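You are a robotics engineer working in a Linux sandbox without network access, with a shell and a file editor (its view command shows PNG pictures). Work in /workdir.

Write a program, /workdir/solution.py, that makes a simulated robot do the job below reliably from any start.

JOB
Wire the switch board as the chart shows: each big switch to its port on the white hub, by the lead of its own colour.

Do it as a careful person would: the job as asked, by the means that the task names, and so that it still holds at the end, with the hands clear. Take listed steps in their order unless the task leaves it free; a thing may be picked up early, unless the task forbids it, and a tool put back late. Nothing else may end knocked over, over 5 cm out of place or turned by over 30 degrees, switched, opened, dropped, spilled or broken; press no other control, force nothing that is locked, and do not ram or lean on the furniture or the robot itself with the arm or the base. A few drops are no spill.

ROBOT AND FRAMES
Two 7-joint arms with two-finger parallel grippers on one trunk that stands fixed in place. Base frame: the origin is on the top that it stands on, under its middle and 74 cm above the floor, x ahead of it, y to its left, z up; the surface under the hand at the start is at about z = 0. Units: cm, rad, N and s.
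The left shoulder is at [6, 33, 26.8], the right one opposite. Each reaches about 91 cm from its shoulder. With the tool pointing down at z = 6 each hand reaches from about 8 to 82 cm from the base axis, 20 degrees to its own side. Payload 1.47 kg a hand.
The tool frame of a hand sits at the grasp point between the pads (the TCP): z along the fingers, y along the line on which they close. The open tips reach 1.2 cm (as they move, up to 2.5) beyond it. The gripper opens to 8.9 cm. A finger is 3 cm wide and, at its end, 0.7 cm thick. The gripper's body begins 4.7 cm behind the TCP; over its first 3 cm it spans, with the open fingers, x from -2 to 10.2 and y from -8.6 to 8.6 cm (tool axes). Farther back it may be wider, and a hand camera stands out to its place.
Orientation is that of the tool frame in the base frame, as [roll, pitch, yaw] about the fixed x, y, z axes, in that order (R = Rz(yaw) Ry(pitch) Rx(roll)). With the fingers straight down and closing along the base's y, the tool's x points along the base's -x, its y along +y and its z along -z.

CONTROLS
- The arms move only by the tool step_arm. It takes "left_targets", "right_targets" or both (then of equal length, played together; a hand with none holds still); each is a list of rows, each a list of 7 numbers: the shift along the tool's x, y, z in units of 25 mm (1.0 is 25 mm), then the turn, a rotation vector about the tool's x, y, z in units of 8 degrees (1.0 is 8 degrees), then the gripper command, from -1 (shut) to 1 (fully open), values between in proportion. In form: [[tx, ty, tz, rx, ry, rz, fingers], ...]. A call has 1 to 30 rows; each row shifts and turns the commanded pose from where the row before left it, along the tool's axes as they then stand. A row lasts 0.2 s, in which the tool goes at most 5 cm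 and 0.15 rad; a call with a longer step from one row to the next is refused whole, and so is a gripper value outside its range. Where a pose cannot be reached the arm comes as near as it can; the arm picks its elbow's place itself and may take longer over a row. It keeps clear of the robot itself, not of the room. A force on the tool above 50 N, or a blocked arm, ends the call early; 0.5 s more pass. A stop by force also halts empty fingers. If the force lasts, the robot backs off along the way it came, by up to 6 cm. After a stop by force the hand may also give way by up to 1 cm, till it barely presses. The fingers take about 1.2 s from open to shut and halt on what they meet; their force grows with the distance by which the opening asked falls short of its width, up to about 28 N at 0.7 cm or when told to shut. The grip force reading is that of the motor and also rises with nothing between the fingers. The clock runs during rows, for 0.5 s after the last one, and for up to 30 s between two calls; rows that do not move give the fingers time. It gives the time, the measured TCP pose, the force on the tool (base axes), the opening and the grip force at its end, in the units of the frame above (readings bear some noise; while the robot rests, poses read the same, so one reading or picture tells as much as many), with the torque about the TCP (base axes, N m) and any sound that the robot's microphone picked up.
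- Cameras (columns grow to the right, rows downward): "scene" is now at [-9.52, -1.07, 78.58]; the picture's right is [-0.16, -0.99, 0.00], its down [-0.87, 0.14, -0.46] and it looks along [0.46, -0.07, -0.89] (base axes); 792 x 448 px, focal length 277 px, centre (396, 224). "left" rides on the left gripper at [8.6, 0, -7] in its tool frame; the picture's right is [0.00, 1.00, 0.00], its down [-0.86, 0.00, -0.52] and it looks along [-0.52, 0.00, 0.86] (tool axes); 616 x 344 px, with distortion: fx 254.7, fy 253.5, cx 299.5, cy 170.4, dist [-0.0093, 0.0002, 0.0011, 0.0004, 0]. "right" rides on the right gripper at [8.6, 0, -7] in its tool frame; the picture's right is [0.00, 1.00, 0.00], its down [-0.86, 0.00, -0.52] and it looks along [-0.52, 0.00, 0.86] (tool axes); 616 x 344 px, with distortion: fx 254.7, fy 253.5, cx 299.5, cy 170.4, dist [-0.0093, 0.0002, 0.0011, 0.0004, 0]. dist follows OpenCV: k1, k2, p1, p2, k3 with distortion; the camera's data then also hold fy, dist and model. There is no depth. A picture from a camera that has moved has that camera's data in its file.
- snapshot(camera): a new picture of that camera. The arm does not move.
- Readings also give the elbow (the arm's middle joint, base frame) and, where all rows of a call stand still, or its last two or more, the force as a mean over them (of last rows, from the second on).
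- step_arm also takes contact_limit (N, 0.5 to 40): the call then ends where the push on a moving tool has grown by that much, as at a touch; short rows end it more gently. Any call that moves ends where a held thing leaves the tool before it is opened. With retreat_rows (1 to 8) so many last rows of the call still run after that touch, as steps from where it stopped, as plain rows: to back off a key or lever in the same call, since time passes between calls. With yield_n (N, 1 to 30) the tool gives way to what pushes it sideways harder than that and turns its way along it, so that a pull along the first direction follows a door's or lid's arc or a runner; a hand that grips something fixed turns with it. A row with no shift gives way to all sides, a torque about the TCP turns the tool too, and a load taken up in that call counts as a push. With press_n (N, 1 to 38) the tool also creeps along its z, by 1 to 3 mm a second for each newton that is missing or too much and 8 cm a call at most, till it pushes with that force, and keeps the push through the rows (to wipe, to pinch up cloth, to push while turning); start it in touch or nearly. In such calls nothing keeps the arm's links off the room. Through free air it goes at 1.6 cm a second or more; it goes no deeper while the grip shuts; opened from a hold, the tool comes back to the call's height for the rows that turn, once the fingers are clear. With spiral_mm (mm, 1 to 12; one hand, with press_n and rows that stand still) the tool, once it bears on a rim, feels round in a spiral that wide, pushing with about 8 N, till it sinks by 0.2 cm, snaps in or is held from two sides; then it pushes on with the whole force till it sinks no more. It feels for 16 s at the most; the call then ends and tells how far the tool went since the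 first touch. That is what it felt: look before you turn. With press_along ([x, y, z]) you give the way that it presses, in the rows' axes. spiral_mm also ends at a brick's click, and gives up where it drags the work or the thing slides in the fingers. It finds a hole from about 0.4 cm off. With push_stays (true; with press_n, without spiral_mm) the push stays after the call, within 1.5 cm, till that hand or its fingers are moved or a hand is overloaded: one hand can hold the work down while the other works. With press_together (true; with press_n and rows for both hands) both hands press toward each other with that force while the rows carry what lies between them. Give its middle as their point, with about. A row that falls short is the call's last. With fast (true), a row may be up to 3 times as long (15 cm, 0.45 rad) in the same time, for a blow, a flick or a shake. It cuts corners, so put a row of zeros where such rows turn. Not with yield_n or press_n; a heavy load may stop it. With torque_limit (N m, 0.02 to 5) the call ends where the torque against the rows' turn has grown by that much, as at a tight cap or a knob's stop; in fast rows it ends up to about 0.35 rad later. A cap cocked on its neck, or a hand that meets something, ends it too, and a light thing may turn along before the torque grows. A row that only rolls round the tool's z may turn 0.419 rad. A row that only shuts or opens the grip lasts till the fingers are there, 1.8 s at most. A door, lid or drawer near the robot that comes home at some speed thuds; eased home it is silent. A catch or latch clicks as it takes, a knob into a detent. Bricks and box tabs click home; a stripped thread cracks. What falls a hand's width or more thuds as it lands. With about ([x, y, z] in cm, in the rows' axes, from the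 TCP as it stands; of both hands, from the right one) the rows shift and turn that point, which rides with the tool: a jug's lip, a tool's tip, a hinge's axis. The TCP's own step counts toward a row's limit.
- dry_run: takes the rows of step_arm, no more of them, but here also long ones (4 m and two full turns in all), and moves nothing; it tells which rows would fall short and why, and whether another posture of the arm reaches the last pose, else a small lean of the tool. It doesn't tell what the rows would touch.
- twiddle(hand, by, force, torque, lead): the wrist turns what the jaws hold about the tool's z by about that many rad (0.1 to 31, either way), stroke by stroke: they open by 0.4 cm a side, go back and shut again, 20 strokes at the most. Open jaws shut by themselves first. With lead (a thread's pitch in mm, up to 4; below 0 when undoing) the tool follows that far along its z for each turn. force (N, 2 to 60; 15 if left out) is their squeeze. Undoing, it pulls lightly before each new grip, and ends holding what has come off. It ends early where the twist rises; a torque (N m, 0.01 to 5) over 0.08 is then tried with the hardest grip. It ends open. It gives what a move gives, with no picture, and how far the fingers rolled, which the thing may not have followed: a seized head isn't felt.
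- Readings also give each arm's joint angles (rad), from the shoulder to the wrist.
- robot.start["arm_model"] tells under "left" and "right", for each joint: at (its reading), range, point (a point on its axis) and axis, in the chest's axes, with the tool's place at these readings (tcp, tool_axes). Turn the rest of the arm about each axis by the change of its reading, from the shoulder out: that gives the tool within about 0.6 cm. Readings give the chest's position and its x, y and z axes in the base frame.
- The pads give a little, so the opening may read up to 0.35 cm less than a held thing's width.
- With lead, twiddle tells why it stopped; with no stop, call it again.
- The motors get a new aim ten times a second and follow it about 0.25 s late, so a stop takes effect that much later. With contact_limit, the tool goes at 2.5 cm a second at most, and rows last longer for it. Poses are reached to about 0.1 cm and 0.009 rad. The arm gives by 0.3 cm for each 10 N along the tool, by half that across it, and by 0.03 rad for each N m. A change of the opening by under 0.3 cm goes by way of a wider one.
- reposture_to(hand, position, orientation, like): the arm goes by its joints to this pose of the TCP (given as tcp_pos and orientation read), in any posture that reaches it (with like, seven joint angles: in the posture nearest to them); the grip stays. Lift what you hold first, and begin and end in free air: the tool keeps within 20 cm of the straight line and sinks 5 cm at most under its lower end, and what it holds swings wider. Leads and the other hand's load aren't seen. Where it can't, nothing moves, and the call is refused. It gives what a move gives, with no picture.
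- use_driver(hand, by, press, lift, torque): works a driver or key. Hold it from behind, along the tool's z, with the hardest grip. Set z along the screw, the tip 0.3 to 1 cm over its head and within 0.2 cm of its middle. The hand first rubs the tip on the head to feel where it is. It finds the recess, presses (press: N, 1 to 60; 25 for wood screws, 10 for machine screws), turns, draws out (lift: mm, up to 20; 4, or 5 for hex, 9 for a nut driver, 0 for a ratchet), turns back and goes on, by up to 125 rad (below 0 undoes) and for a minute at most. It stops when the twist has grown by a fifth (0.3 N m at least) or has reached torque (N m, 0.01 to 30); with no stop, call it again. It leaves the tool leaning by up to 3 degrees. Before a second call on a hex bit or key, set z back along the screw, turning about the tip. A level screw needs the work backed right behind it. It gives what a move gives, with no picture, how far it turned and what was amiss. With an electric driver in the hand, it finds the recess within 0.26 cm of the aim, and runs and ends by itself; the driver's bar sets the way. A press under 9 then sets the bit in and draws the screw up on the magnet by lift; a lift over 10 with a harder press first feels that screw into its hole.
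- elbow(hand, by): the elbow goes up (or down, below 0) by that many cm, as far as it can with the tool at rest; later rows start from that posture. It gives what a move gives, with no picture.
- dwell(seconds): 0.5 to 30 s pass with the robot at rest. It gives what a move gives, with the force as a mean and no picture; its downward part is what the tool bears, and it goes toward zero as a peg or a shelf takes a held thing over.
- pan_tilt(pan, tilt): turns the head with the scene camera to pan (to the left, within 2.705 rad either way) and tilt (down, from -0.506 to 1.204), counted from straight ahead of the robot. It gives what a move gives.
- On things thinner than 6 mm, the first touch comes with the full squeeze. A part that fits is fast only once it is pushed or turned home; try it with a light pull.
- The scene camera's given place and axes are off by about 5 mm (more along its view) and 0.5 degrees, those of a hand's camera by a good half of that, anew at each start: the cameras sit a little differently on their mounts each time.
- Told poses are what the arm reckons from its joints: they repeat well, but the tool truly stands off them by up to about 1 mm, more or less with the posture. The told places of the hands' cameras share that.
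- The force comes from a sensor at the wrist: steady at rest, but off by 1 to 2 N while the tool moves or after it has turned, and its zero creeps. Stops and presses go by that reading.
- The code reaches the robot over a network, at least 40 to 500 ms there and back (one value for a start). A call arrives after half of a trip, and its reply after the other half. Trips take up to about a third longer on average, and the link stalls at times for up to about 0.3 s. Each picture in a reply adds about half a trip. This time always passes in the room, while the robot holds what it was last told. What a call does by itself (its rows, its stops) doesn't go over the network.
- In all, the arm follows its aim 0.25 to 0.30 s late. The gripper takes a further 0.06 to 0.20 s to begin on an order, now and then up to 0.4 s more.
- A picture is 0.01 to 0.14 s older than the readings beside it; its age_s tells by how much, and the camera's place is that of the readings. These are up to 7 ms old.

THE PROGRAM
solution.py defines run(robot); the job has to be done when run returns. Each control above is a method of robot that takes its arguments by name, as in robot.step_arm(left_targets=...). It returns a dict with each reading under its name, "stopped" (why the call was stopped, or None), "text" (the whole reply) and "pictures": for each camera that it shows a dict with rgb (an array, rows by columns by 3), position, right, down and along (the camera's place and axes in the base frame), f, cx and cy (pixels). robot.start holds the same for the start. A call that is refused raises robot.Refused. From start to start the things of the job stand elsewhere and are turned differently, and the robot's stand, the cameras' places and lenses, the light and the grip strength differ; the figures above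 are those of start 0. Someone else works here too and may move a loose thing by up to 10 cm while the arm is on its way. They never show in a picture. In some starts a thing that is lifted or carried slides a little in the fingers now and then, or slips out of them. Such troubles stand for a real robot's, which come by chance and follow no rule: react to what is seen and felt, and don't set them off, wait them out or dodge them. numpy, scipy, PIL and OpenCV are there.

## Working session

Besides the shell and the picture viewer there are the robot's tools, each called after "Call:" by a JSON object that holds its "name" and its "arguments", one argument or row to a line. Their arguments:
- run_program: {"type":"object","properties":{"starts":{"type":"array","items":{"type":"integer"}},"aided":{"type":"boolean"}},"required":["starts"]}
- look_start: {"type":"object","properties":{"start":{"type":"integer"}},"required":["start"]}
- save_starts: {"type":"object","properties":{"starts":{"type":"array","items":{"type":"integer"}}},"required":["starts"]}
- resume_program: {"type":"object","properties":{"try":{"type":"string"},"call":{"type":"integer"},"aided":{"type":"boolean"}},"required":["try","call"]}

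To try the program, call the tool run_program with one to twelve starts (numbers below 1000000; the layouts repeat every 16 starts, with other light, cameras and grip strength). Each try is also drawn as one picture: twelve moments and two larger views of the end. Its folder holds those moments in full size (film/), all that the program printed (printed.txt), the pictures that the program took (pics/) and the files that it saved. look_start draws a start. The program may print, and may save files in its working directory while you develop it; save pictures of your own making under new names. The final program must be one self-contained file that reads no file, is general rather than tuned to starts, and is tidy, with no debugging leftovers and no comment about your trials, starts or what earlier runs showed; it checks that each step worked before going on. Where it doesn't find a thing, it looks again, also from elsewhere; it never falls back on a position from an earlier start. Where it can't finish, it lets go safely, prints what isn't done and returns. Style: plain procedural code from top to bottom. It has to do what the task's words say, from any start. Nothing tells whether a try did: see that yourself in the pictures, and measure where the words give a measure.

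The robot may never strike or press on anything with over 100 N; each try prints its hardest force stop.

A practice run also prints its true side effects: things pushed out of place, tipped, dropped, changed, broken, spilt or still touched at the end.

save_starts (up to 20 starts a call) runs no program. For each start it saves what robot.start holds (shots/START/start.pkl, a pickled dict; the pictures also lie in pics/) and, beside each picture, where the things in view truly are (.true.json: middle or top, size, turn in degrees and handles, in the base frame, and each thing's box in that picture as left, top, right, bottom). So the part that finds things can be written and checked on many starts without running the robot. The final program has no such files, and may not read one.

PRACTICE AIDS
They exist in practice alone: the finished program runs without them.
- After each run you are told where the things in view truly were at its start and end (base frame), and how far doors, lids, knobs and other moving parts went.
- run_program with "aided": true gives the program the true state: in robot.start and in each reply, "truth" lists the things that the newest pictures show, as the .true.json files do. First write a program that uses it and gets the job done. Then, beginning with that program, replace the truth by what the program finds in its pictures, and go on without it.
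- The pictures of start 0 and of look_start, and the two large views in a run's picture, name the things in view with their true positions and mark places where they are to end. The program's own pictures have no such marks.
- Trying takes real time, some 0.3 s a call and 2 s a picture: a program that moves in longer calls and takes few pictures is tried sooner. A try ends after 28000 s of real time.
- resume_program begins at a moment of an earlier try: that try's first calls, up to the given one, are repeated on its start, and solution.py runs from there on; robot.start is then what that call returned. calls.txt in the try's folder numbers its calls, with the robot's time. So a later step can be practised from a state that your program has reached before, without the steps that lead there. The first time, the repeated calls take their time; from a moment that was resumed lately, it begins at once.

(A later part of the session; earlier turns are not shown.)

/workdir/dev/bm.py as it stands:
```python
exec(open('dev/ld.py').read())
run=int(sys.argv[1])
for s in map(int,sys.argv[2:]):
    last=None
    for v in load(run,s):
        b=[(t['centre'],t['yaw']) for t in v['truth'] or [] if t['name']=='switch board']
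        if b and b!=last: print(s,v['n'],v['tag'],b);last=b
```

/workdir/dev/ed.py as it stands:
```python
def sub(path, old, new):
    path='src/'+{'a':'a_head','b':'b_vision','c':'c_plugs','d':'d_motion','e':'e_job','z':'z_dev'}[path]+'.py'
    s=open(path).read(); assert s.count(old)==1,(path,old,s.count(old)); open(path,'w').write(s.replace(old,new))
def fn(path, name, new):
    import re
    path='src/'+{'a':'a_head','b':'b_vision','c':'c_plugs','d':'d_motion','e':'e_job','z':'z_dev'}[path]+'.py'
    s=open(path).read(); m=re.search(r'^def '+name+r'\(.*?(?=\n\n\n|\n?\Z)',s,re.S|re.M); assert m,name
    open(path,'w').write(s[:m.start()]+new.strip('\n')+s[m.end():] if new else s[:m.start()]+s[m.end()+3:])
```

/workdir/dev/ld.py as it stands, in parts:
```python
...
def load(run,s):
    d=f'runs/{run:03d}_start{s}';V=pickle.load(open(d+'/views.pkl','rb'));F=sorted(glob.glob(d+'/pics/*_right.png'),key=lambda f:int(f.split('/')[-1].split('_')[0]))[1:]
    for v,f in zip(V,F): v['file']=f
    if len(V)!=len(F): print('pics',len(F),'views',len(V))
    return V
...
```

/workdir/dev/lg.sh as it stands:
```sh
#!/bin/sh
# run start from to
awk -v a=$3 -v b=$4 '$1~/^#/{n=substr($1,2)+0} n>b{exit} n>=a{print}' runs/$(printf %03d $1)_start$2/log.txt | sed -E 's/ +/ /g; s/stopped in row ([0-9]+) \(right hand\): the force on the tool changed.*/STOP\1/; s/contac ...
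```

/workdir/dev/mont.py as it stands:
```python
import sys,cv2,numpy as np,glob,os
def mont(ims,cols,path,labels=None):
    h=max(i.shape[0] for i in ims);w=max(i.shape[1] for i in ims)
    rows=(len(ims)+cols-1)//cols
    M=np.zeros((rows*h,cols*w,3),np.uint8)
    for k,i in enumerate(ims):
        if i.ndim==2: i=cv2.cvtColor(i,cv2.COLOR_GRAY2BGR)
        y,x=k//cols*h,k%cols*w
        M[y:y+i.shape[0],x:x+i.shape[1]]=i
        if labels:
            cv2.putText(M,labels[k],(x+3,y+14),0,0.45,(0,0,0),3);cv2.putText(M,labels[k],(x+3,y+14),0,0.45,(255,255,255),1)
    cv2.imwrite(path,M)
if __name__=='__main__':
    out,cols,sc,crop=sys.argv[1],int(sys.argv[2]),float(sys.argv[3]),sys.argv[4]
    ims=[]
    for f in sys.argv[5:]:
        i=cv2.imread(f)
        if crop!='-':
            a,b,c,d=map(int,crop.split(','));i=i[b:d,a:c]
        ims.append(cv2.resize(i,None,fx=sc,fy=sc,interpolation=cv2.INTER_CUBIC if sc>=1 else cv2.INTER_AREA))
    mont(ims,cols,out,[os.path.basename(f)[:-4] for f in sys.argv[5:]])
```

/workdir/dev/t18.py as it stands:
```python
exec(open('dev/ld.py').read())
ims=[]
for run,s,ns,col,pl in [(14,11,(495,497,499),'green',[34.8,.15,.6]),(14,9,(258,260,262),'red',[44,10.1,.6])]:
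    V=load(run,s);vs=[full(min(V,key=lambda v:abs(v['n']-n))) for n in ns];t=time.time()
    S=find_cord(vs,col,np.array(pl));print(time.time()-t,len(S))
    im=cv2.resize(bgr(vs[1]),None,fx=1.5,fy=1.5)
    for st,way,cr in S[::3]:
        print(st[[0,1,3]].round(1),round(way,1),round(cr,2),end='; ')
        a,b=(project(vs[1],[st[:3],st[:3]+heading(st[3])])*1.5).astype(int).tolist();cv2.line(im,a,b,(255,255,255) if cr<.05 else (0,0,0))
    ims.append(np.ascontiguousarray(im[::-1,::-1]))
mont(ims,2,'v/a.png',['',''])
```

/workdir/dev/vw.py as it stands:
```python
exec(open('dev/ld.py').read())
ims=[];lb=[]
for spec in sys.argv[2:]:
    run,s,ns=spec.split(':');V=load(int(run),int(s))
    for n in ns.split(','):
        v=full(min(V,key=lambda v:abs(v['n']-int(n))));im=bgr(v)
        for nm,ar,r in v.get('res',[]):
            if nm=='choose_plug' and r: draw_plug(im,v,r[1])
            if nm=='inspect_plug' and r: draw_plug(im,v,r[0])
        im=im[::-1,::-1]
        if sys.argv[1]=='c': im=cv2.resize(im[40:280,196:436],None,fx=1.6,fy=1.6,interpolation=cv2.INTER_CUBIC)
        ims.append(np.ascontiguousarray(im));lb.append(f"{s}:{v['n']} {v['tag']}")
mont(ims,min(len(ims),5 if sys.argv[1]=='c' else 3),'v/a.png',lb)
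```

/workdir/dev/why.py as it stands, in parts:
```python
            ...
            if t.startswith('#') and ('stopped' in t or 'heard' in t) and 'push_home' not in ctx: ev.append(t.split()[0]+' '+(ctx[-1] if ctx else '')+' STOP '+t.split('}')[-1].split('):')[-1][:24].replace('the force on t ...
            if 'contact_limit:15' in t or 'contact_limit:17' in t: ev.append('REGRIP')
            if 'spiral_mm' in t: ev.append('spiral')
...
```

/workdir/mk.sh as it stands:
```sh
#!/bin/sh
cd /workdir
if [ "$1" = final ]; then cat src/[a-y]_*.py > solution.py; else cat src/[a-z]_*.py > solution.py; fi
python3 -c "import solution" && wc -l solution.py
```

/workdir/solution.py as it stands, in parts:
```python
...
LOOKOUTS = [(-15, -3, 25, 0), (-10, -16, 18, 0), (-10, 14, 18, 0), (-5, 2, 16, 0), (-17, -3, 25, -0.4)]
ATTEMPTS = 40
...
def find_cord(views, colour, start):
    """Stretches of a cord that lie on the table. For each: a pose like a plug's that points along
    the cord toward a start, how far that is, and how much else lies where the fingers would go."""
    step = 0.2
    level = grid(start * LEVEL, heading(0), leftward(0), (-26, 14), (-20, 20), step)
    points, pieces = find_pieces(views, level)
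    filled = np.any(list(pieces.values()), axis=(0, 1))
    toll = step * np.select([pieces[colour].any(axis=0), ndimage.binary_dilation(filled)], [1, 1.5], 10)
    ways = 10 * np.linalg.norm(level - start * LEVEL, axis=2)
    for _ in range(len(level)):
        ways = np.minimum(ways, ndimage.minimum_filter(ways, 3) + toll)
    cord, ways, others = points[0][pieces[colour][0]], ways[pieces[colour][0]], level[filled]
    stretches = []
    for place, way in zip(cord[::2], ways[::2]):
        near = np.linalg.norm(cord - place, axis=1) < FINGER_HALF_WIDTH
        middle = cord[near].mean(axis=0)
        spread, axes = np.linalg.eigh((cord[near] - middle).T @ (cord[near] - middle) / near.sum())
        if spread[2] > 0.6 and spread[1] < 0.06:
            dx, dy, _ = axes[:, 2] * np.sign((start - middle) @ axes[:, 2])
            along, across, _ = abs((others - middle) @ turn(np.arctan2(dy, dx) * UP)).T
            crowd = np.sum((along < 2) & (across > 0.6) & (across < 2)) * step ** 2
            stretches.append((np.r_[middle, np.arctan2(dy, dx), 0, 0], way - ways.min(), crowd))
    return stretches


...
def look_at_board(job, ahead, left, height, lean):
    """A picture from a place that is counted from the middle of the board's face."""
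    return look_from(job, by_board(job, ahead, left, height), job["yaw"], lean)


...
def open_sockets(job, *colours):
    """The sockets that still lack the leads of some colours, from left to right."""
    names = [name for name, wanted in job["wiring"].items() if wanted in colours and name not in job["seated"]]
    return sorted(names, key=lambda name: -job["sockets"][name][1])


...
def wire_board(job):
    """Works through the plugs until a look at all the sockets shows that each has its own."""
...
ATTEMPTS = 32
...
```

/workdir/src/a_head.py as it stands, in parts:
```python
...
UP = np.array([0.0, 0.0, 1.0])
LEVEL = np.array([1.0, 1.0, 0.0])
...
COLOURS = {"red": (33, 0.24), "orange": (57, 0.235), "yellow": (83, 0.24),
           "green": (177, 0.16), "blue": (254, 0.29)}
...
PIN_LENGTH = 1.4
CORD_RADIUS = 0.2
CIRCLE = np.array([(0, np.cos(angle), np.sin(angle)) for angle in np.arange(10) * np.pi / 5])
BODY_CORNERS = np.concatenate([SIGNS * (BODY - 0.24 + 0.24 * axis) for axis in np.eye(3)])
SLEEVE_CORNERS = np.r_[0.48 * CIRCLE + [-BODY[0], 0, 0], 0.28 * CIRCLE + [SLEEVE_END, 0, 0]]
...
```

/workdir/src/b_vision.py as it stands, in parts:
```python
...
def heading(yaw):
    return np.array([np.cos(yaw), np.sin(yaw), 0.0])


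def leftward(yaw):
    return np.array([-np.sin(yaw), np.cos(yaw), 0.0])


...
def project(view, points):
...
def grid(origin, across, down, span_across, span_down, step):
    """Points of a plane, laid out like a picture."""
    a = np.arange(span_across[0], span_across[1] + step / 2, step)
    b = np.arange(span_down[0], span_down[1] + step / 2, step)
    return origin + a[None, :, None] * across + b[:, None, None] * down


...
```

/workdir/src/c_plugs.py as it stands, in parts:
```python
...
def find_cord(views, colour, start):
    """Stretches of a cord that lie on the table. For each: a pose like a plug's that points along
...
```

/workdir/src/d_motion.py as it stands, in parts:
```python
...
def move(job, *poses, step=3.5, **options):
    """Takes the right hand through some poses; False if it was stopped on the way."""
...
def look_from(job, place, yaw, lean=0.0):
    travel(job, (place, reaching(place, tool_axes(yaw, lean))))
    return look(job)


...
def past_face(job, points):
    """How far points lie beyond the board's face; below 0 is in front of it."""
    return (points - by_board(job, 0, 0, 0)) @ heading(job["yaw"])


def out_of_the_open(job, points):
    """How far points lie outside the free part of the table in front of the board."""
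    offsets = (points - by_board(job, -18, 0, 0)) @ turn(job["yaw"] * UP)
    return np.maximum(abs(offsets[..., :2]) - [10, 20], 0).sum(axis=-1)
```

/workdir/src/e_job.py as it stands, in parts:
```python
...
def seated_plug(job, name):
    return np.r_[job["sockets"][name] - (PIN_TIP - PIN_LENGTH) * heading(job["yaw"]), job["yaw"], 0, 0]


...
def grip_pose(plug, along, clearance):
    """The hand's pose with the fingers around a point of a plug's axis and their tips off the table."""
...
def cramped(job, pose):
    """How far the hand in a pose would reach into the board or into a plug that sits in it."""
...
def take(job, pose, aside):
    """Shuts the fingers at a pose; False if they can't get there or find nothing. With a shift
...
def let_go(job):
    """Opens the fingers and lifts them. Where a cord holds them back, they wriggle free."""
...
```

View /workdir/v/a.png

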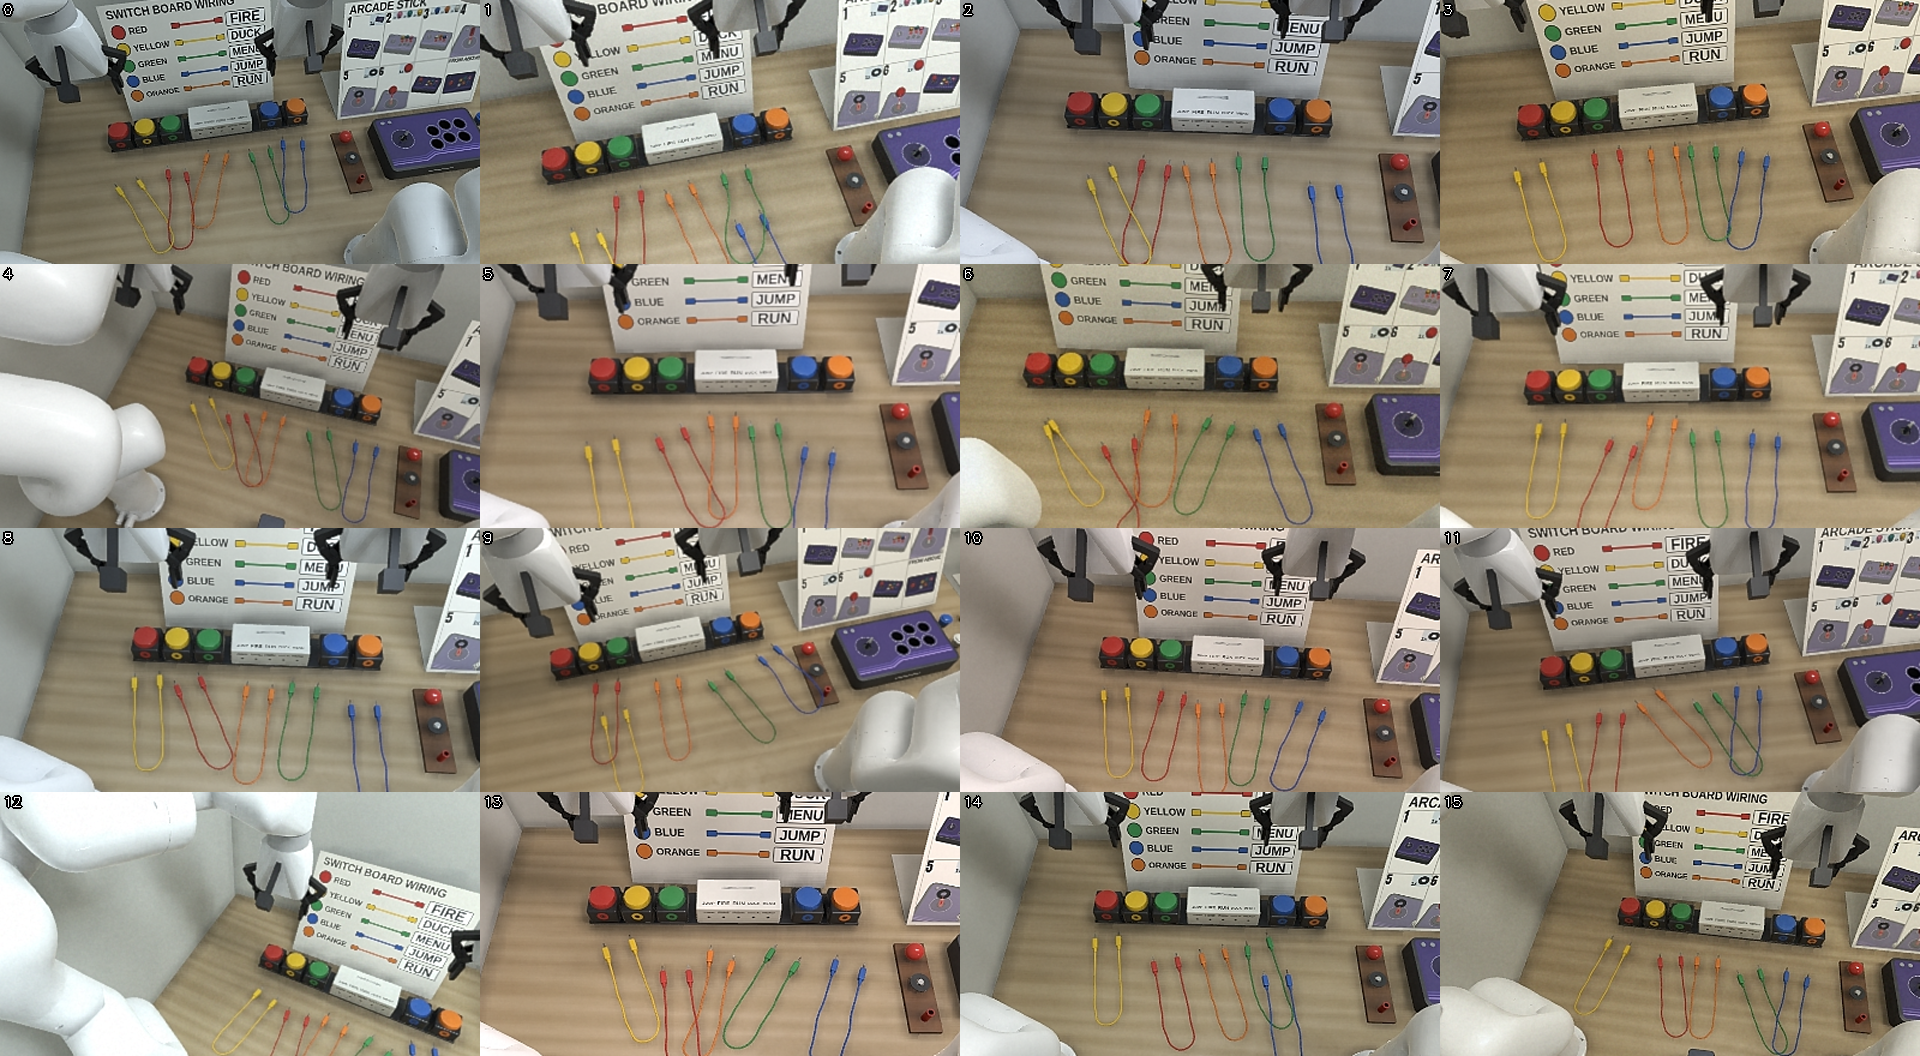

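```bash
cd /workdir && cat > /tmp/e3.py <<'E'
exec(open('dev/ed.py').read())
fn('c','find_pieces','''
def find_pieces(views, level):
    """Points over a level grid and, for each colour, at which of them the views agree on that colour."""
    points = level + np.arange(CORD_RADIUS, 4.5, 0.2)[:, None, None, None] * UP
    shown, hidden = dict.fromkeys(COLOURS, 0), 0
    for view in views:
        pixels = project(view, np.concatenate(points)).astype(np.float32)
        hidden += cv2.remap(view["fingers"], pixels, None, cv2.INTER_NEAREST, borderValue=1)
        for name in COLOURS:
            shown[name] += 1 * (cv2.remap(cv2.erode(view[name], None), pixels, None, cv2.INTER_LINEAR) > 0.4)
    return points, {name: ((count >= 2) & (count + hidden >= len(views))).reshape(points.shape[:3])
                    for name, count in shown.items()}
''')
E
python3 /tmp/e3.py && ./mk.sh && python3 dev/t18.py
```

```text
1225 solution.py
0.8425369262695312 8
[21.7 -2.4 -0.8] 14.9 0.64; [21.  -1.3 -1.3] 16.1 0.36; [20.9  0.5  1.4] 17.9 0.28; 0.5639889240264893 3
[36.1 12.  -0.3] 12.0 0.0; 
```

```bash
cd /workdir && cat > dev/res.py <<'E'
# append a saved job state (from the first view after call N) to the dev build
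import sys,pickle,subprocess
run,s,n=map(int,sys.argv[1:4]);subprocess.run('./mk.sh')
V=pickle.load(open(f'runs/{run:03d}_start{s}/views.pkl','rb'));J=next(v for v in V if v['n']>n)['job']
open('solution.py','a').write(f'''

def _run(robot):
    global ATTEMPTS
    job = {{"last_seen": {{}}, **pickle.loads({pickle.dumps(J)!r}), "robot": robot}}
    job["now"] = robot.dwell(seconds=0.5)
    {sys.argv[4] if len(sys.argv)>4 else 'pass'}
    wire_board(job)
    look_at_board(job, *LOOKOUTS[0])
    print(open_sockets(job, *COLOURS))
''')
E
python3 - <<'E'
exec(open('dev/ed.py').read())
sub('c','''    cord, ways, others = points[0][pieces[colour][0]], ways[pieces[colour][0]], level[filled]
''','''    lying = pieces[colour][:2].any(axis=0)
    cord, ways, others = points[0][lying], ways[lying], level[filled]
''')
sub('c','spread[1] < 0.06','spread[1] < 0.08')
E
python3 dev/res.py 14 11 490 'ATTEMPTS=7; job["last_seen"]["green"]=np.array([34.8,.15,.6,.3,0,0])'; sed -n 488,492p runs/014_start11/calls.txt | cut -c1-100
```

```text
1226 solution.py
488 936.3 s step_arm
489 938.6 s step_arm
490 941.0 s step_arm
491 942.1 s reposture_to
492 943.3 s step_arm
```

Call:
{"name": "resume_program", "arguments": {
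  "try": "014_start11",
  "call": 490,
  "aided": true
}}

```text
start 11: the program ran to its end; ended at 1359 s after 279 calls; force stops 0; side effects: none; picture: runs/015_start11/film.png
truly, at the start (base frame, cm): yellow lead middle [17.6, 22.0, 0.3]; yellow plug middle [28.9, 26.9, 0.6], turned 100.0 degrees; yellow plug middle [29.9, 21.5, 0.6], turned 100.0 degrees; red lead middle [19.5, 13.7, 0.3]; red plug middle [31.7, 14.6, 0.6], turned 81.0 degrees; red plug middle [30.9, 9.1, 0.6], turned 81.0 degrees; orange lead middle [24.5, -4.1, 0.3]; orange plug middle [33.1, 4.7, 0.6], turned 123.0 degrees; orange plug middle [36.0, 0.0, 0.6], turned 123.0 degrees; green lead middle [21.4, -15.6, 0.4]; green plug middle [31.5, -8.5, 0.6], turned 112.0 degrees; green plug middle [33.4, -13.4, 0.6], turned 113.0 degrees; blue lead middle [22.0, -18.1, 0.3]; blue plug middle [34.4, -18.5, 0.6], turned 77.0 degrees; blue plug middle [32.8, -23.7, 0.6], turned 79.0 degrees; wiring chart middle [59.0, 4.0, 14.0], turned -92.0 degrees
truly, at the end (base frame, cm): yellow lead middle [30.8, 2.7, 2.2]; yellow plug middle [40.0, 17.3, 3.3], turned 91.0 degrees; yellow plug middle [40.0, -6.2, 3.3], turned 91.0 degrees; red lead middle [36.2, 7.8, 3.1]; red plug middle [40.0, 24.2, 3.3], turned 91.0 degrees; red plug middle [40.0, -0.2, 3.3], turned 90.0 degrees; orange lead middle [32.9, -11.5, 2.4]; orange plug middle [40.0, -3.2, 3.3], turned 90.0 degrees; orange plug middle [40.0, -24.7, 3.3], turned 90.0 degrees; green lead middle [26.6, 3.4, 1.1]; green plug middle [39.9, 10.2, 3.3], turned 92.0 degrees; green plug middle [35.8, -0.8, 1.0], turned 92.0 degrees; blue lead middle [30.7, -6.7, 1.5]; blue plug middle [39.9, 2.7, 3.3], turned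 91.0 degrees; blue plug middle [40.0, -17.2, 3.3], turned 90.0 degrees; switch board middle [45.1, -0.2, 3.1], turned -90.0 degrees
[4]
~gg~~~~ t 1358.7 cpu 26
```

```bash
cd /workdir && python3 dev/why.py 15 11 | cut -c1-200; awk '/> pull_cord/{p=1} p{print} /< pull_cord/{p=0}' runs/015_start11/log.txt | grep -vE "look|let_go|\{\}" | sed -E 's/ +/ /g; s/stopped in row ([0-9]+) \(right hand\): the force on the tool changed.*/STOP\1/; s/contact_limit/cl/' | cut -c1-120 | head -40; python3 dev/vw.py f 15:11:$(grep -E "look .* pull_cord" runs/015_start11/log.txt | awk 'NR%3==0{printf "%s,",$2}' | sed 's/,$//')
```

```text
11 #55 green > 4 F | insp [37.87 1.03 0.6 0.17 0. 0. ] al-4.00 d([-6.25 0.97], [-6.25 0.97]) take!
11 #82 green > 4 F | insp [38.52 -1.02 1.28 0.12 -0.33 -0.23] al-4.00 d([-6.36 2.78], [-6.36 2.78]) take!
> pull_cord green [34.8 0.15 0.6 0.3 0. 0. ]
 > take ([20.98 -1.16 2.5 ], R[-1.21 0. 0. ]) [0. 0. 0.]
 #41 t 994.80 [20.91 -1.12 2.6 ] R[-1.21 0. -0. ] F [-0.3 0.3 0.1] gap 2.27 j7 -1.50 {cl:5}
 < take True 
 #44 t 999.80 [20.37 -1.17 3.15] R[-1.2 0. 0.01] F [3.2 1.7 0.3] gap 0.32 j7 -1.48 {cl:4.50} STOP8
 #46 t 1004.60 [20.29 -1.28 9.54] R[-1.21 0. 0.01] F [0.2 0. 0.1] gap 2.30 j7 -1.40 {cl:5}
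< pull_cord None 
> pull_cord green [39.1 -0.75 0.6 -0.18 0. 0. ]
 > take ([22.17 -1.99 2.5 ], R[-0.86 0. 0. ]) [0. 0. 0.]
 #136 t 1150.40 [22.18 -1.92 2.65] R[-0.86 -0. -0. ] F [0. 0.1 0.2] gap 2.27 j7 -1.80 {cl:5}
 < take True 
 #139 t 1155.50 [21.13 -1.94 3.26] R[-0.86 -0. 0.01] F [ 3.1 2.2 -0.1] gap 0.32 j7 -1.75 {cl:4.50} STOP10
 #141 t 1160.50 [21.07 -2.1 9.5 ] R[-0.86 -0. 0.01] F [-0.2 0.6 0.3] gap 2.30 j7 -1.72 {cl:5}
< pull_cord None 
> pull_cord green [39.1 -0.75 0.6 -0.18 0. 0. ]
 > take ([22.22 2.15 2.5 ], R[0.63 0. 0. ]) [0. 0. 0.]
 #181 t 1213.80 [22.25 2.22 2.56] R[ 0.63 0. -0. ] F [0.7 0.4 0.7] gap 2.30 j7 -2.91 {cl:5}
 < take True 
 #184 t 1218.50 [21.64 2.46 3.21] R[ 0.62 -0. 0. ] F [ 2.5 1.1 -0.3] gap 0.26 j7 -2.85 {cl:4.50} STOP7
 #186 t 1223.40 [21.51 2.39 9.52] R[ 0.63 -0. 0. ] F [ 0. 0.3 -0.1] gap 2.30 j7 -2.52 {cl:5}
< pull_cord None 
> pull_cord green [39.1 -0.75 0.6 -0.18 0. 0. ]
 > take ([21.84 -1.17 2.5 ], R[-0.59 0. 0. ]) [0. 0. 0.]
 #226 t 1278.70 [21.92 -1.18 2.53] R[-0.6 0. 0. ] F [ 0. 0.7 -0.5] gap 2.30 j7 -1.55 {cl:5}
 < take True 
 #229 t 1284.20 [19.93 -1.1 3.25] R[-0.59 -0. 0.01] F [2.9 1.5 0.6] gap 0.32 j7 -1.42 {cl:4.50} STOP11
 #231 t 1290.10 [19.9 -1.27 9.43] R[-0.59 0. -0.01] F [ 0.1 -0.2 -0.2] gap 2.30 j7 -1.22 {cl:5}
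< pull_cord None 
> pull_cord green [39.1 -0.75 0.6 -0.18 0. 0. ]
 > take ([21.7 -1.51 2.5 ], R[-0.3 0. 0. ]) [0. 0. 0.]
 #271 t 1343.60 [21.71 -1.46 2.54] R[-0.3 -0. -0. ] F [-0.4 0.2 0.1] gap 2.30 j7 -1.83 {cl:5}
 < take True 
 #275 t 1351.80 [18.95 -1.54 3.31] R[-0.29 -0. 0.01] F [2.8 1.5 0.4] gap 0.32 j7 -1.67 {cl:4.50} STOP16
 #277 t 1356.80 [18.89 -1.62 9.47] R[-0.29 -0. -0. ] F [ 0. 0.6 -0.6] gap 2.30 j7 -1.46 {cl:5}
< pull_cord None 
pics 104 views 105
```

View /workdir/v/a.png

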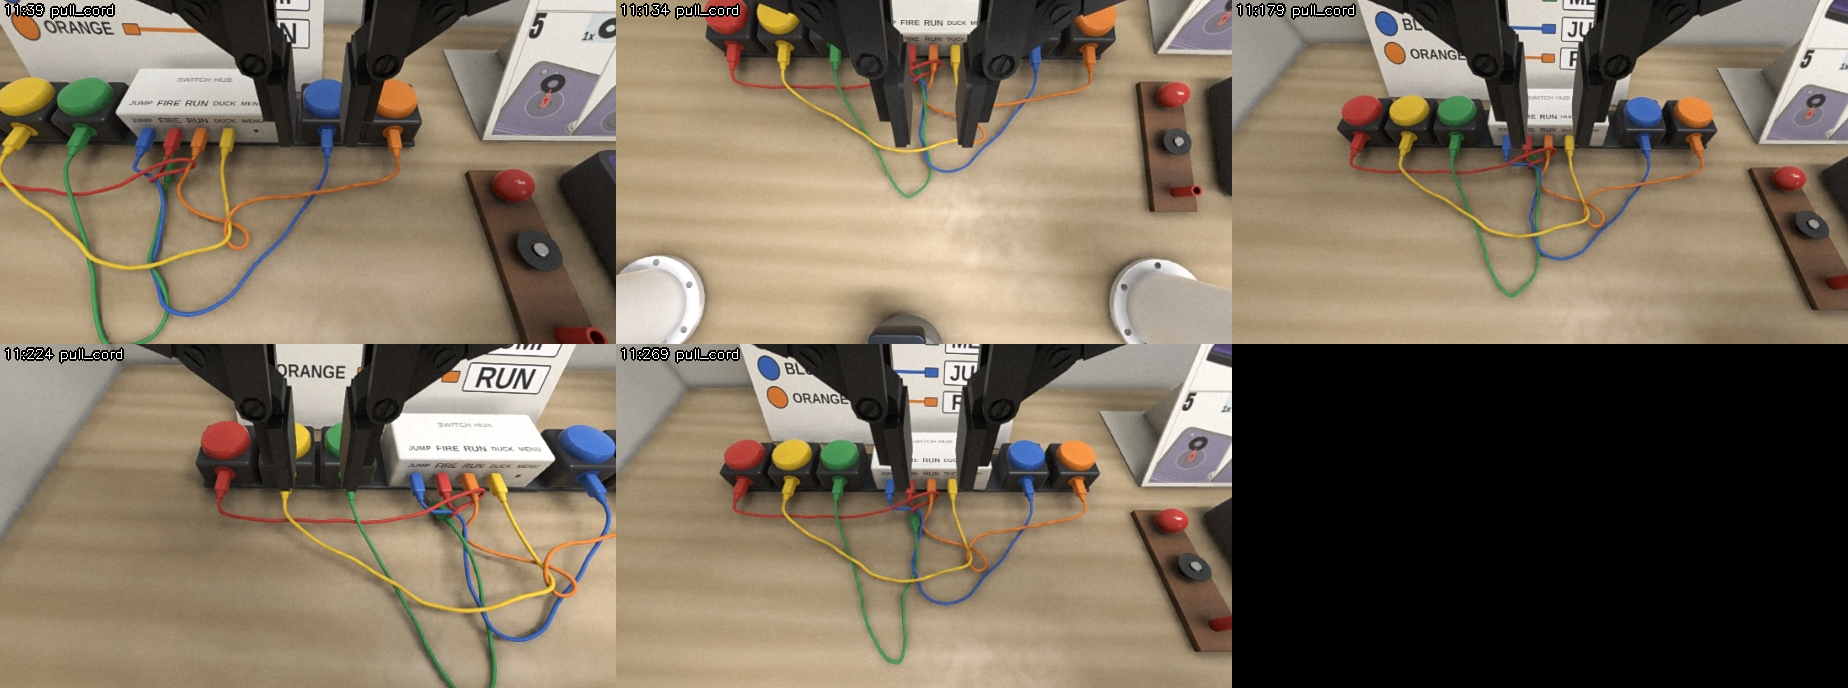

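```bash
cd /workdir && dev/lg.sh 15 11 60 68 120 | grep -E "take|#"; dev/lg.sh 15 11 87 95 120 | grep -E "take|#"; cat > /tmp/e4.py <<'E'
exec(open('dev/ed.py').read())
sub('a','CORD_RADIUS = 0.2\n','CORD_RADIUS = 0.2\nLEAD_LENGTH = 40.0    # between its plugs, without a pull\n')
fn('e','pull_cord','''
def plan_pull(job, colour, plug, place, way):
    """A level shift of a cord, gripped some way from its plug, that draws the plug into the open
    without tugging at the lead's other end; and how poor that shift is."""
    shifts = grid(np.zeros(3), heading(0), leftward(0), (-14, 14), (-14, 14), 1.0).reshape(-1, 3)
    spans = np.linalg.norm(place + shifts - plug[:3], axis=1)
    drawn = np.maximum(spans - max(way, np.linalg.norm(place - plug[:3])), 0)
    ends = plug[:3] + (place + shifts - plug[:3]) * (drawn / spans)[:, None]
    cost = abs(drawn - 7) + 0.2 * np.linalg.norm(shifts, axis=1)
    cost += out_of_the_open(job, ends) + out_of_the_open(job, place + shifts)
    for name in job["seated"]:
        if job["wiring"][name] == colour:
            rest = np.linalg.norm(place + shifts - seated_plug(job, name)[:3], axis=1)
            cost += 3 * np.maximum(rest + way - LEAD_LENGTH, 0)
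    return shifts[np.argmin(cost)], cost.min()


def pull_cord(job, colour, plug):
    """Draws a plug that is hidden or hemmed in out by a free stretch of its cord."""
    middle = plug[:3] * LEVEL - (10 + past_face(job, plug[:3]) / 2) * heading(job["yaw"]) + 15 * UP
    views = [look_from(job, middle + ahead * heading(job["yaw"]) + left * leftward(job["yaw"]), job["yaw"])
             for ahead, left in ((-4, -8), (5, 8), (0, 0))]
    wanted = (8, 14)[job["setbacks"][colour] // 3 % 2]
    grips = []
    for stretch, way, crowd in find_cord(views, colour, plug[:3]):
        pose = grip_pose(stretch, 0, 0.08)
        pull, cost = plan_pull(job, colour, plug, stretch[:3], way)
        grips.append((cost + abs(way - wanted) + 15 * crowd + 100 * cramped(job, pose), pose, pull))
    if grips:
        _, (place, axes), pull = min(grips, key=lambda grip: grip[0])
        if take(job, (place, axes), np.zeros(3)):
            move(job, (place + UP, axes), (place + pull + UP, axes), step=0.4, contact_limit=4.5)
        let_go(job)
''')
s=open('dev/ld.py').read().replace("[0]))[1:]\n","[0]))[-len(V):]\n");open('dev/ld.py','w').write(s)
E
python3 /tmp/e4.py; python3 dev/res.py 14 11 490 'ATTEMPTS=6; job["last_seen"]["green"]=np.array([34.8,.15,.6,.3,0,0])'
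```

```text
 #61 t 1029.50 [27.68 1.35 9.5 ] R[ 0.17 0. -0. ] F [ 1.1 -0.1 0.1] gap 0.26 j7 -1.93 {}
 #62 t 1033.30 [27.67 1.37 3.84] R[0.17 0. 0. ] F [ 0.5 -0.5 0.3] gap 0.26 j7 -1.81 {cl:5}
 #63 t 1038.50 [33.82 0.42 3.85] R[ 0.17 -0. 0. ] F [-2.4 1. -0.1] gap 0.26 j7 -1.92 {cl:5}
 #64 t 1039.80 [33.78 0.5 3.86] R[ 0.17 -0. 0. ] F [-2. 2.8 -0.5] gap 2.27 j7 -1.92 {}
 #65 t 1041.40 [34.06 0.31 2.77] R[ 0.16 -0. -0.01] F [-1.2 2.2 2.1] gap 2.30 j7 -1.89 {cl:5}
 #66 t 1042.40 [33.91 0.37 2.67] R[ 0.16 -0.01 -0.01] F [0.1 1.4 3.1] gap 2.30 j7 -1.88 {}
 #67 t 1044.00 [33.86 0.3 2.49] R[ 0.16 -0. -0. ] F [-0.7 -0.7 0.4] gap 0.00 j7 -1.88 {}
 < take False 
 #68 t 1045.30 [33.82 0.45 2.58] R[ 0.16 -0. -0. ] F [-1.1 2.2 0.2] gap 2.24 j7 -1.88 {}
 #88 t 1075.00 [28.41 1.32 9.51] R[ 0.11 -0.01 -0. ] F [ 0.1 -0.4 0.9] gap 0.38 j7 -2.19 {}
 #89 t 1077.80 [28.33 1.33 5.73] R[ 0.12 0. -0. ] F [ 0.2 -0.1 0.2] gap 0.38 j7 -2.01 {cl:5}
 #90 t 1083.50 [34.68 -1.44 5.65] R[0.12 0. 0. ] F [-4. 1.7 -0.3] gap 0.38 j7 -2.13 {cl:5}
 #91 t 1084.80 [34.71 -1.53 5.65] R[0.12 0. 0. ] F [-2.8 1.8 0.1] gap 2.27 j7 -2.14 {}
 #92 t 1086.20 [34.82 -1.33 4.68] R[ 0.11 -0.01 0. ] F [-2. 1.4 1.9] gap 2.30 j7 -2.08 {cl:5}
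 #93 t 1087.20 [34.79 -1.49 4.53] R[ 0.11 -0.01 0. ] F [-1.2 2.2 2.5] gap 2.30 j7 -2.08 {}
 #94 t 1089.00 [34.75 -1.55 4.44] R[ 0.11 -0.01 0. ] F [-1.4 2.1 1.3] gap 0.00 j7 -2.08 {}
 < take False 
 #95 t 1090.60 [34.75 -1.52 4.44] R[ 0.11 -0.01 0. ] F [-0.3 2.3 0.1] gap 2.30 j7 -2.08 {}
1242 solution.py
```

Call:
{"name": "resume_program", "arguments": {
  "try": "014_start11",
  "call": 490,
  "aided": true
}}

```text
start 11: the program ran to its end; ended at 1228 s after 151 calls; force stops 0; side effects: none; picture: runs/016_start11/film.png
truly, at the start (base frame, cm): yellow lead middle [17.6, 22.0, 0.3]; yellow plug middle [28.9, 26.9, 0.6], turned 100.0 degrees; yellow plug middle [29.9, 21.5, 0.6], turned 100.0 degrees; red lead middle [19.5, 13.7, 0.3]; red plug middle [31.7, 14.6, 0.6], turned 81.0 degrees; red plug middle [30.9, 9.1, 0.6], turned 81.0 degrees; orange lead middle [24.5, -4.1, 0.3]; orange plug middle [33.1, 4.7, 0.6], turned 123.0 degrees; orange plug middle [36.0, 0.0, 0.6], turned 123.0 degrees; green lead middle [21.4, -15.6, 0.4]; green plug middle [31.5, -8.5, 0.6], turned 112.0 degrees; green plug middle [33.4, -13.4, 0.6], turned 113.0 degrees; blue lead middle [22.0, -18.1, 0.3]; blue plug middle [34.4, -18.5, 0.6], turned 77.0 degrees; blue plug middle [32.8, -23.7, 0.6], turned 79.0 degrees; wiring chart middle [59.0, 4.0, 14.0], turned -92.0 degrees
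truly, at the end (base frame, cm): yellow lead middle [25.2, -0.9, 2.4]; yellow plug middle [31.7, 15.1, 3.3], turned 101.0 degrees; yellow plug middle [36.1, -8.0, 3.3], turned 101.0 degrees; red lead middle [29.0, 5.3, 2.8]; red plug middle [30.4, 22.0, 3.3], turned 101.0 degrees; red plug middle [35.0, -2.1, 3.3], turned 100.0 degrees; orange lead middle [30.4, -14.1, 2.9]; orange plug middle [35.6, -5.0, 3.3], turned 100.0 degrees; orange plug middle [39.6, -26.1, 3.3], turned 100.0 degrees; green lead middle [24.4, 1.3, 1.2]; green plug middle [33.0, 8.2, 3.3], turned 100.0 degrees; green plug middle [32.7, 4.2, 0.6], turned 152.0 degrees; blue lead middle [26.7, -10.8, 1.5]; blue plug middle [34.4, 0.9, 3.3], turned 101.0 degrees; blue plug middle [38.2, -18.8, 3.3], turned 101.0 degrees; switch board middle [40.0, -1.1, 3.1], turned -79.0 degrees
[4]
g~g~g~g~g~g t 1227.3 cpu 16
```

```bash
cd /workdir && python3 dev/why.py 16 11 | cut -c1-200; python3 dev/bm.py 16 11; cat > dev/big.py <<'E'
import sys,re,numpy as np
for s in sys.argv[3:]:
  ctx=[]
  for l in open(f'runs/{int(sys.argv[1]):03d}_start{s}/log.txt'):
    t=l.strip()
    if t.startswith('>'): ctx.append(t.split()[1])
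    if t.startswith('<'): ctx.pop()
    m=re.search(r'F \[(.*?)\]',t)
    if m and np.linalg.norm([float(x) for x in m.group(1).split()])>float(sys.argv[2]) and 'push_home' not in ctx: print(s,ctx[-1:],re.sub(r'stopped in row (\d+).*',r'STOP\1',re.sub(' +',' ',t))[:130])
E
python3 dev/big.py 16 2.5 11;  python3 dev/vw.py f 16:11:$(grep -E "look .* pull_cord" runs/016_start11/log.txt | awk 'NR%3==0{printf "%s,",$2}')150
```

```text
11 #12 green > 4 F | insp [38.33 1.13 0.6 0.21 0. 0. ] al-4.00 d([-6.38 1.22], [-6.38 1.22])
11 #39 green > 4 F | insp [32.55 3.32 0.6 0.89 0. 0. ] alNone PULL
11 #62 green > 4 F | insp [33.25 3.14 0.6 1.1 0. 0. ] alNone PULL
11 #86 green > 4 F | insp [32.54 3.84 0.6 1.1 0. 0. ] alNone #101 pull_cord STOP   PULL
11 #108 green > 4 F | insp [32.51 3.8 0.6 1.09 0. 0. ] alNone #123 pull_cord STOP   PULL
11 #130 green > 4 F | insp [32.51 3.77 0.6 1.09 0. 0. ] alNone PULL
11 5 choose_plug [([45.1, -0.2, 3.1], -90.0)]
11 34 choose_plug [([40.0, -1.1, 3.1], -79.0)]
11 ['take'] #20 t 974.40 [34.3 0.19 3.89] R[0.21 0. 0. ] F [-3. 0.5 -0.7] gap 0.19 j7 -2.05 {contact_limit:5}
11 ['take'] #21 t 975.80 [34.32 0.3 3.86] R[0.21 0. 0.01] F [-2.6 2.4 -0.5] gap 2.24 j7 -2.04 {}
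11 ['take'] #22 t 977.40 [34.51 0.31 2.82] R[ 0.2 -0.01 -0. ] F [-1.4 2.2 2.7] gap 2.27 j7 -2.00 {contact_limit:5}
11 ['take'] #23 t 978.30 [34.47 0.31 2.76] R[ 0.2 -0.01 -0. ] F [-0.7 2. 3.4] gap 2.27 j7 -1.99 {}
11 ['take'] #24 t 979.30 [34.47 0.33 2.72] R[ 0.2 -0.01 -0.01] F [0. 1.1 5.7] gap 2.27 j7 -1.99 {}
11 ['take'] #25 t 980.50 [34.47 0.34 2.69] R[ 0.2 -0.02 -0.01] F [1.5 1. 7.1] gap 2.30 j7 -1.98 {}
11 ['take'] #26 t 986.30 [34.44 0.08 2.68] R[ 0.2 -0.01 -0.01] F [ 0.1 -3.8 9.9] gap 0.16 j7 -1.98 {}
11 ['plug_in'] #27 t 991.60 [28.09 1.36 2.65] R[ 0.2 -0.01 -0. ] F [ 0.7 -0.9 6.1] gap 0.00 j7 -1.87 {contact_limit:5}
11 ['take'] #53 t 1031.10 [17.06 -2.33 2.51] R[ 1. 0. -0.] F [-1. -2.9 5.9] gap 2.27 j7 -2.40 {}
11 ['take'] #78 t 1079.60 [17.78 -4.22 2.47] R[-1.52 -0. 0. ] F [-1.1 -0.9 3.1] gap 0.32 j7 -0.34 {}
11 ['pull_cord'] #101 t 1129.70 [20.66 7.1 3.6 ] R[ 1.19 -0.01 -0. ] F [ 2.7 -0.8 0.6] gap 0.26 j7 -2.57 {contact_limit:4.50} STOP8
11 ['pull_cord'] #123 t 1172.80 [20.76 7.44 3.53] R[1.2 0. 0. ] F [ 3.1 -0.5 0.6] gap 0.29 j7 -2.72 {contact_limit:4.50} STOP7
11 ['take'] #145 t 1216.20 [21.2 7.01 2.5 ] R[1.27 0. 0. ] F [-0.5 -1.2 2.7] gap 2.27 j7 -2.77 {}
```

View /workdir/v/a.png

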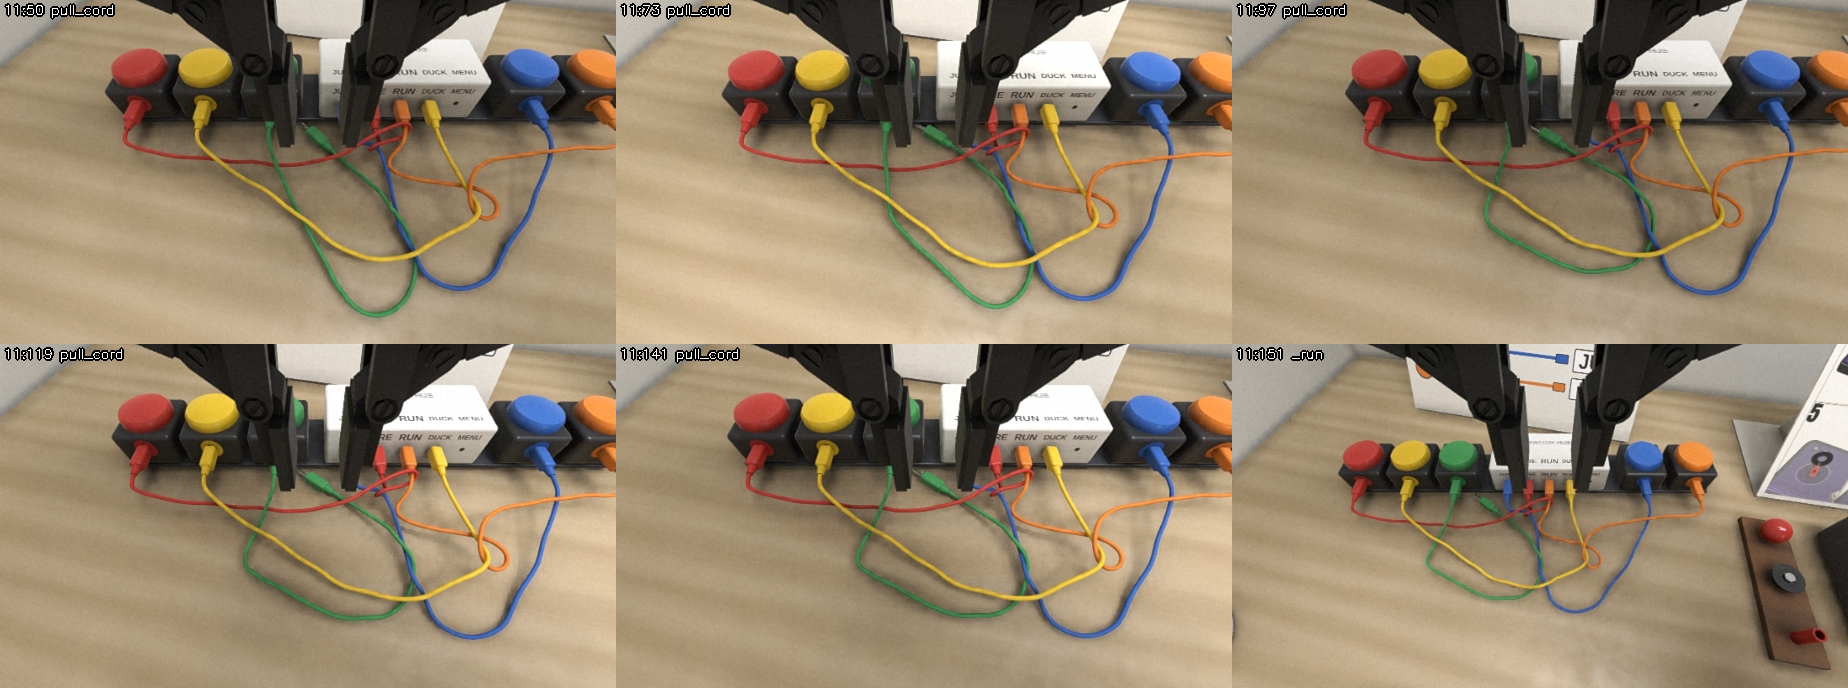

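```bash
cd /workdir && dev/lg.sh 16 11 25 37 150; sed -n 24,32p runs/016_start11/calls.txt; grep -h -m2 "stopped in" runs/016_start11/log.txt | cut -c100-; python3 dev/vw.py f 16:11:17,34,44
```

```text
 #25 t 980.50 [34.47 0.34 2.69] R[ 0.2 -0.02 -0.01] F [1.5 1. 7.1] gap 2.30 j7 -1.98 {}
 #26 t 986.30 [34.44 0.08 2.68] R[ 0.2 -0.01 -0.01] F [ 0.1 -3.8 9.9] gap 0.16 j7 -1.98 {}
 < take True 
 #27 t 991.60 [28.09 1.36 2.65] R[ 0.2 -0.01 -0. ] F [ 0.7 -0.9 6.1] gap 0.00 j7 -1.87 {cl:5}
 #28 t 992.50 [27.85 1.33 2.75] R[ 0.2 -0.01 -0.01] F [ 0.5 -0.1 0.2] gap 0.00 j7 -1.87 {cl:4.50}
 > let_go 
 #29 t 994.00 [27.84 1.36 2.78] R[ 0.2 -0.01 -0.01] F [ 0.4 -0.2 0.2] gap 2.27 j7 -1.87 {}
 #30 t 997.70 [27.8 1.2 9.38] R[ 0.2 -0.01 -0.01] F [ 0.5 0.9 -0.7] gap 2.27 j7 -2.14 {cl:5}
 < let_go None 
< plug_in False 
> choose_plug 
 #31 t 999.80 [26.06 -3.26 25.12] R[ 0. -0. 0.01] F [-0.6 0.3 0.1] gap 2.27 j7 -1.76 {}
 #32 t 1000.80 [26.08 -3.24 25.03] R[0. 0. 0.] F [-0.6 0.4 0.3] gap 2.27 j7 -1.74 {hand:right, position:(26.03, -3.21, 25.00), like:(-1.15, 0.50, 2.20
 #33 t 1002.00 [26. -3.22 25.03] R[ 0. -0. -0.01] F [-0.6 0.4 0.3] gap 2.27 j7 -1.73 {}
 look 34 choose_plug
 > follow_board 
 #35 t 1004.00 [26.04 -3.18 25.02] R[-0. -0.39 0.01] F [-0.2 0.2 0. ] gap 2.27 j7 -1.46 {}
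 look 36 follow_board
 #37 t 1006.80 [ 34.56 -11.41 11.31] R[ 0.19 -0.5 -0.01] F [-0.1 0.1 0.2] gap 2.27 j7 -1.51 {}
 look 38 follow_board
 < follow_board None 
< choose_plug (green, [32.66 3.29 0.6 0.88 0. 0. ], 4) 
> plug_in green [32.66 3.29 0.6 0.88 0. 0. ] 4
 > inspect_plug green [32.66 3.29 0.6 0.88 0. 0. ]
24 41.7 s step_arm
25 42.7 s step_arm
26 44.1 s step_arm
27 44.3 s snapshot
28 45.5 s step_arm
29 48.9 s step_arm
30 50.3 s step_arm
31 55.7 s step_arm
32 55.9 s snapshot
tact_limit:4.50} stopped in row 8 (right hand): the force on the tool changed by as much as was asked; the commanded pose now l
imit:4.50} stopped in row 7 (right hand): the force on the tool changed by as much as was asked; the commanded pose now l
```

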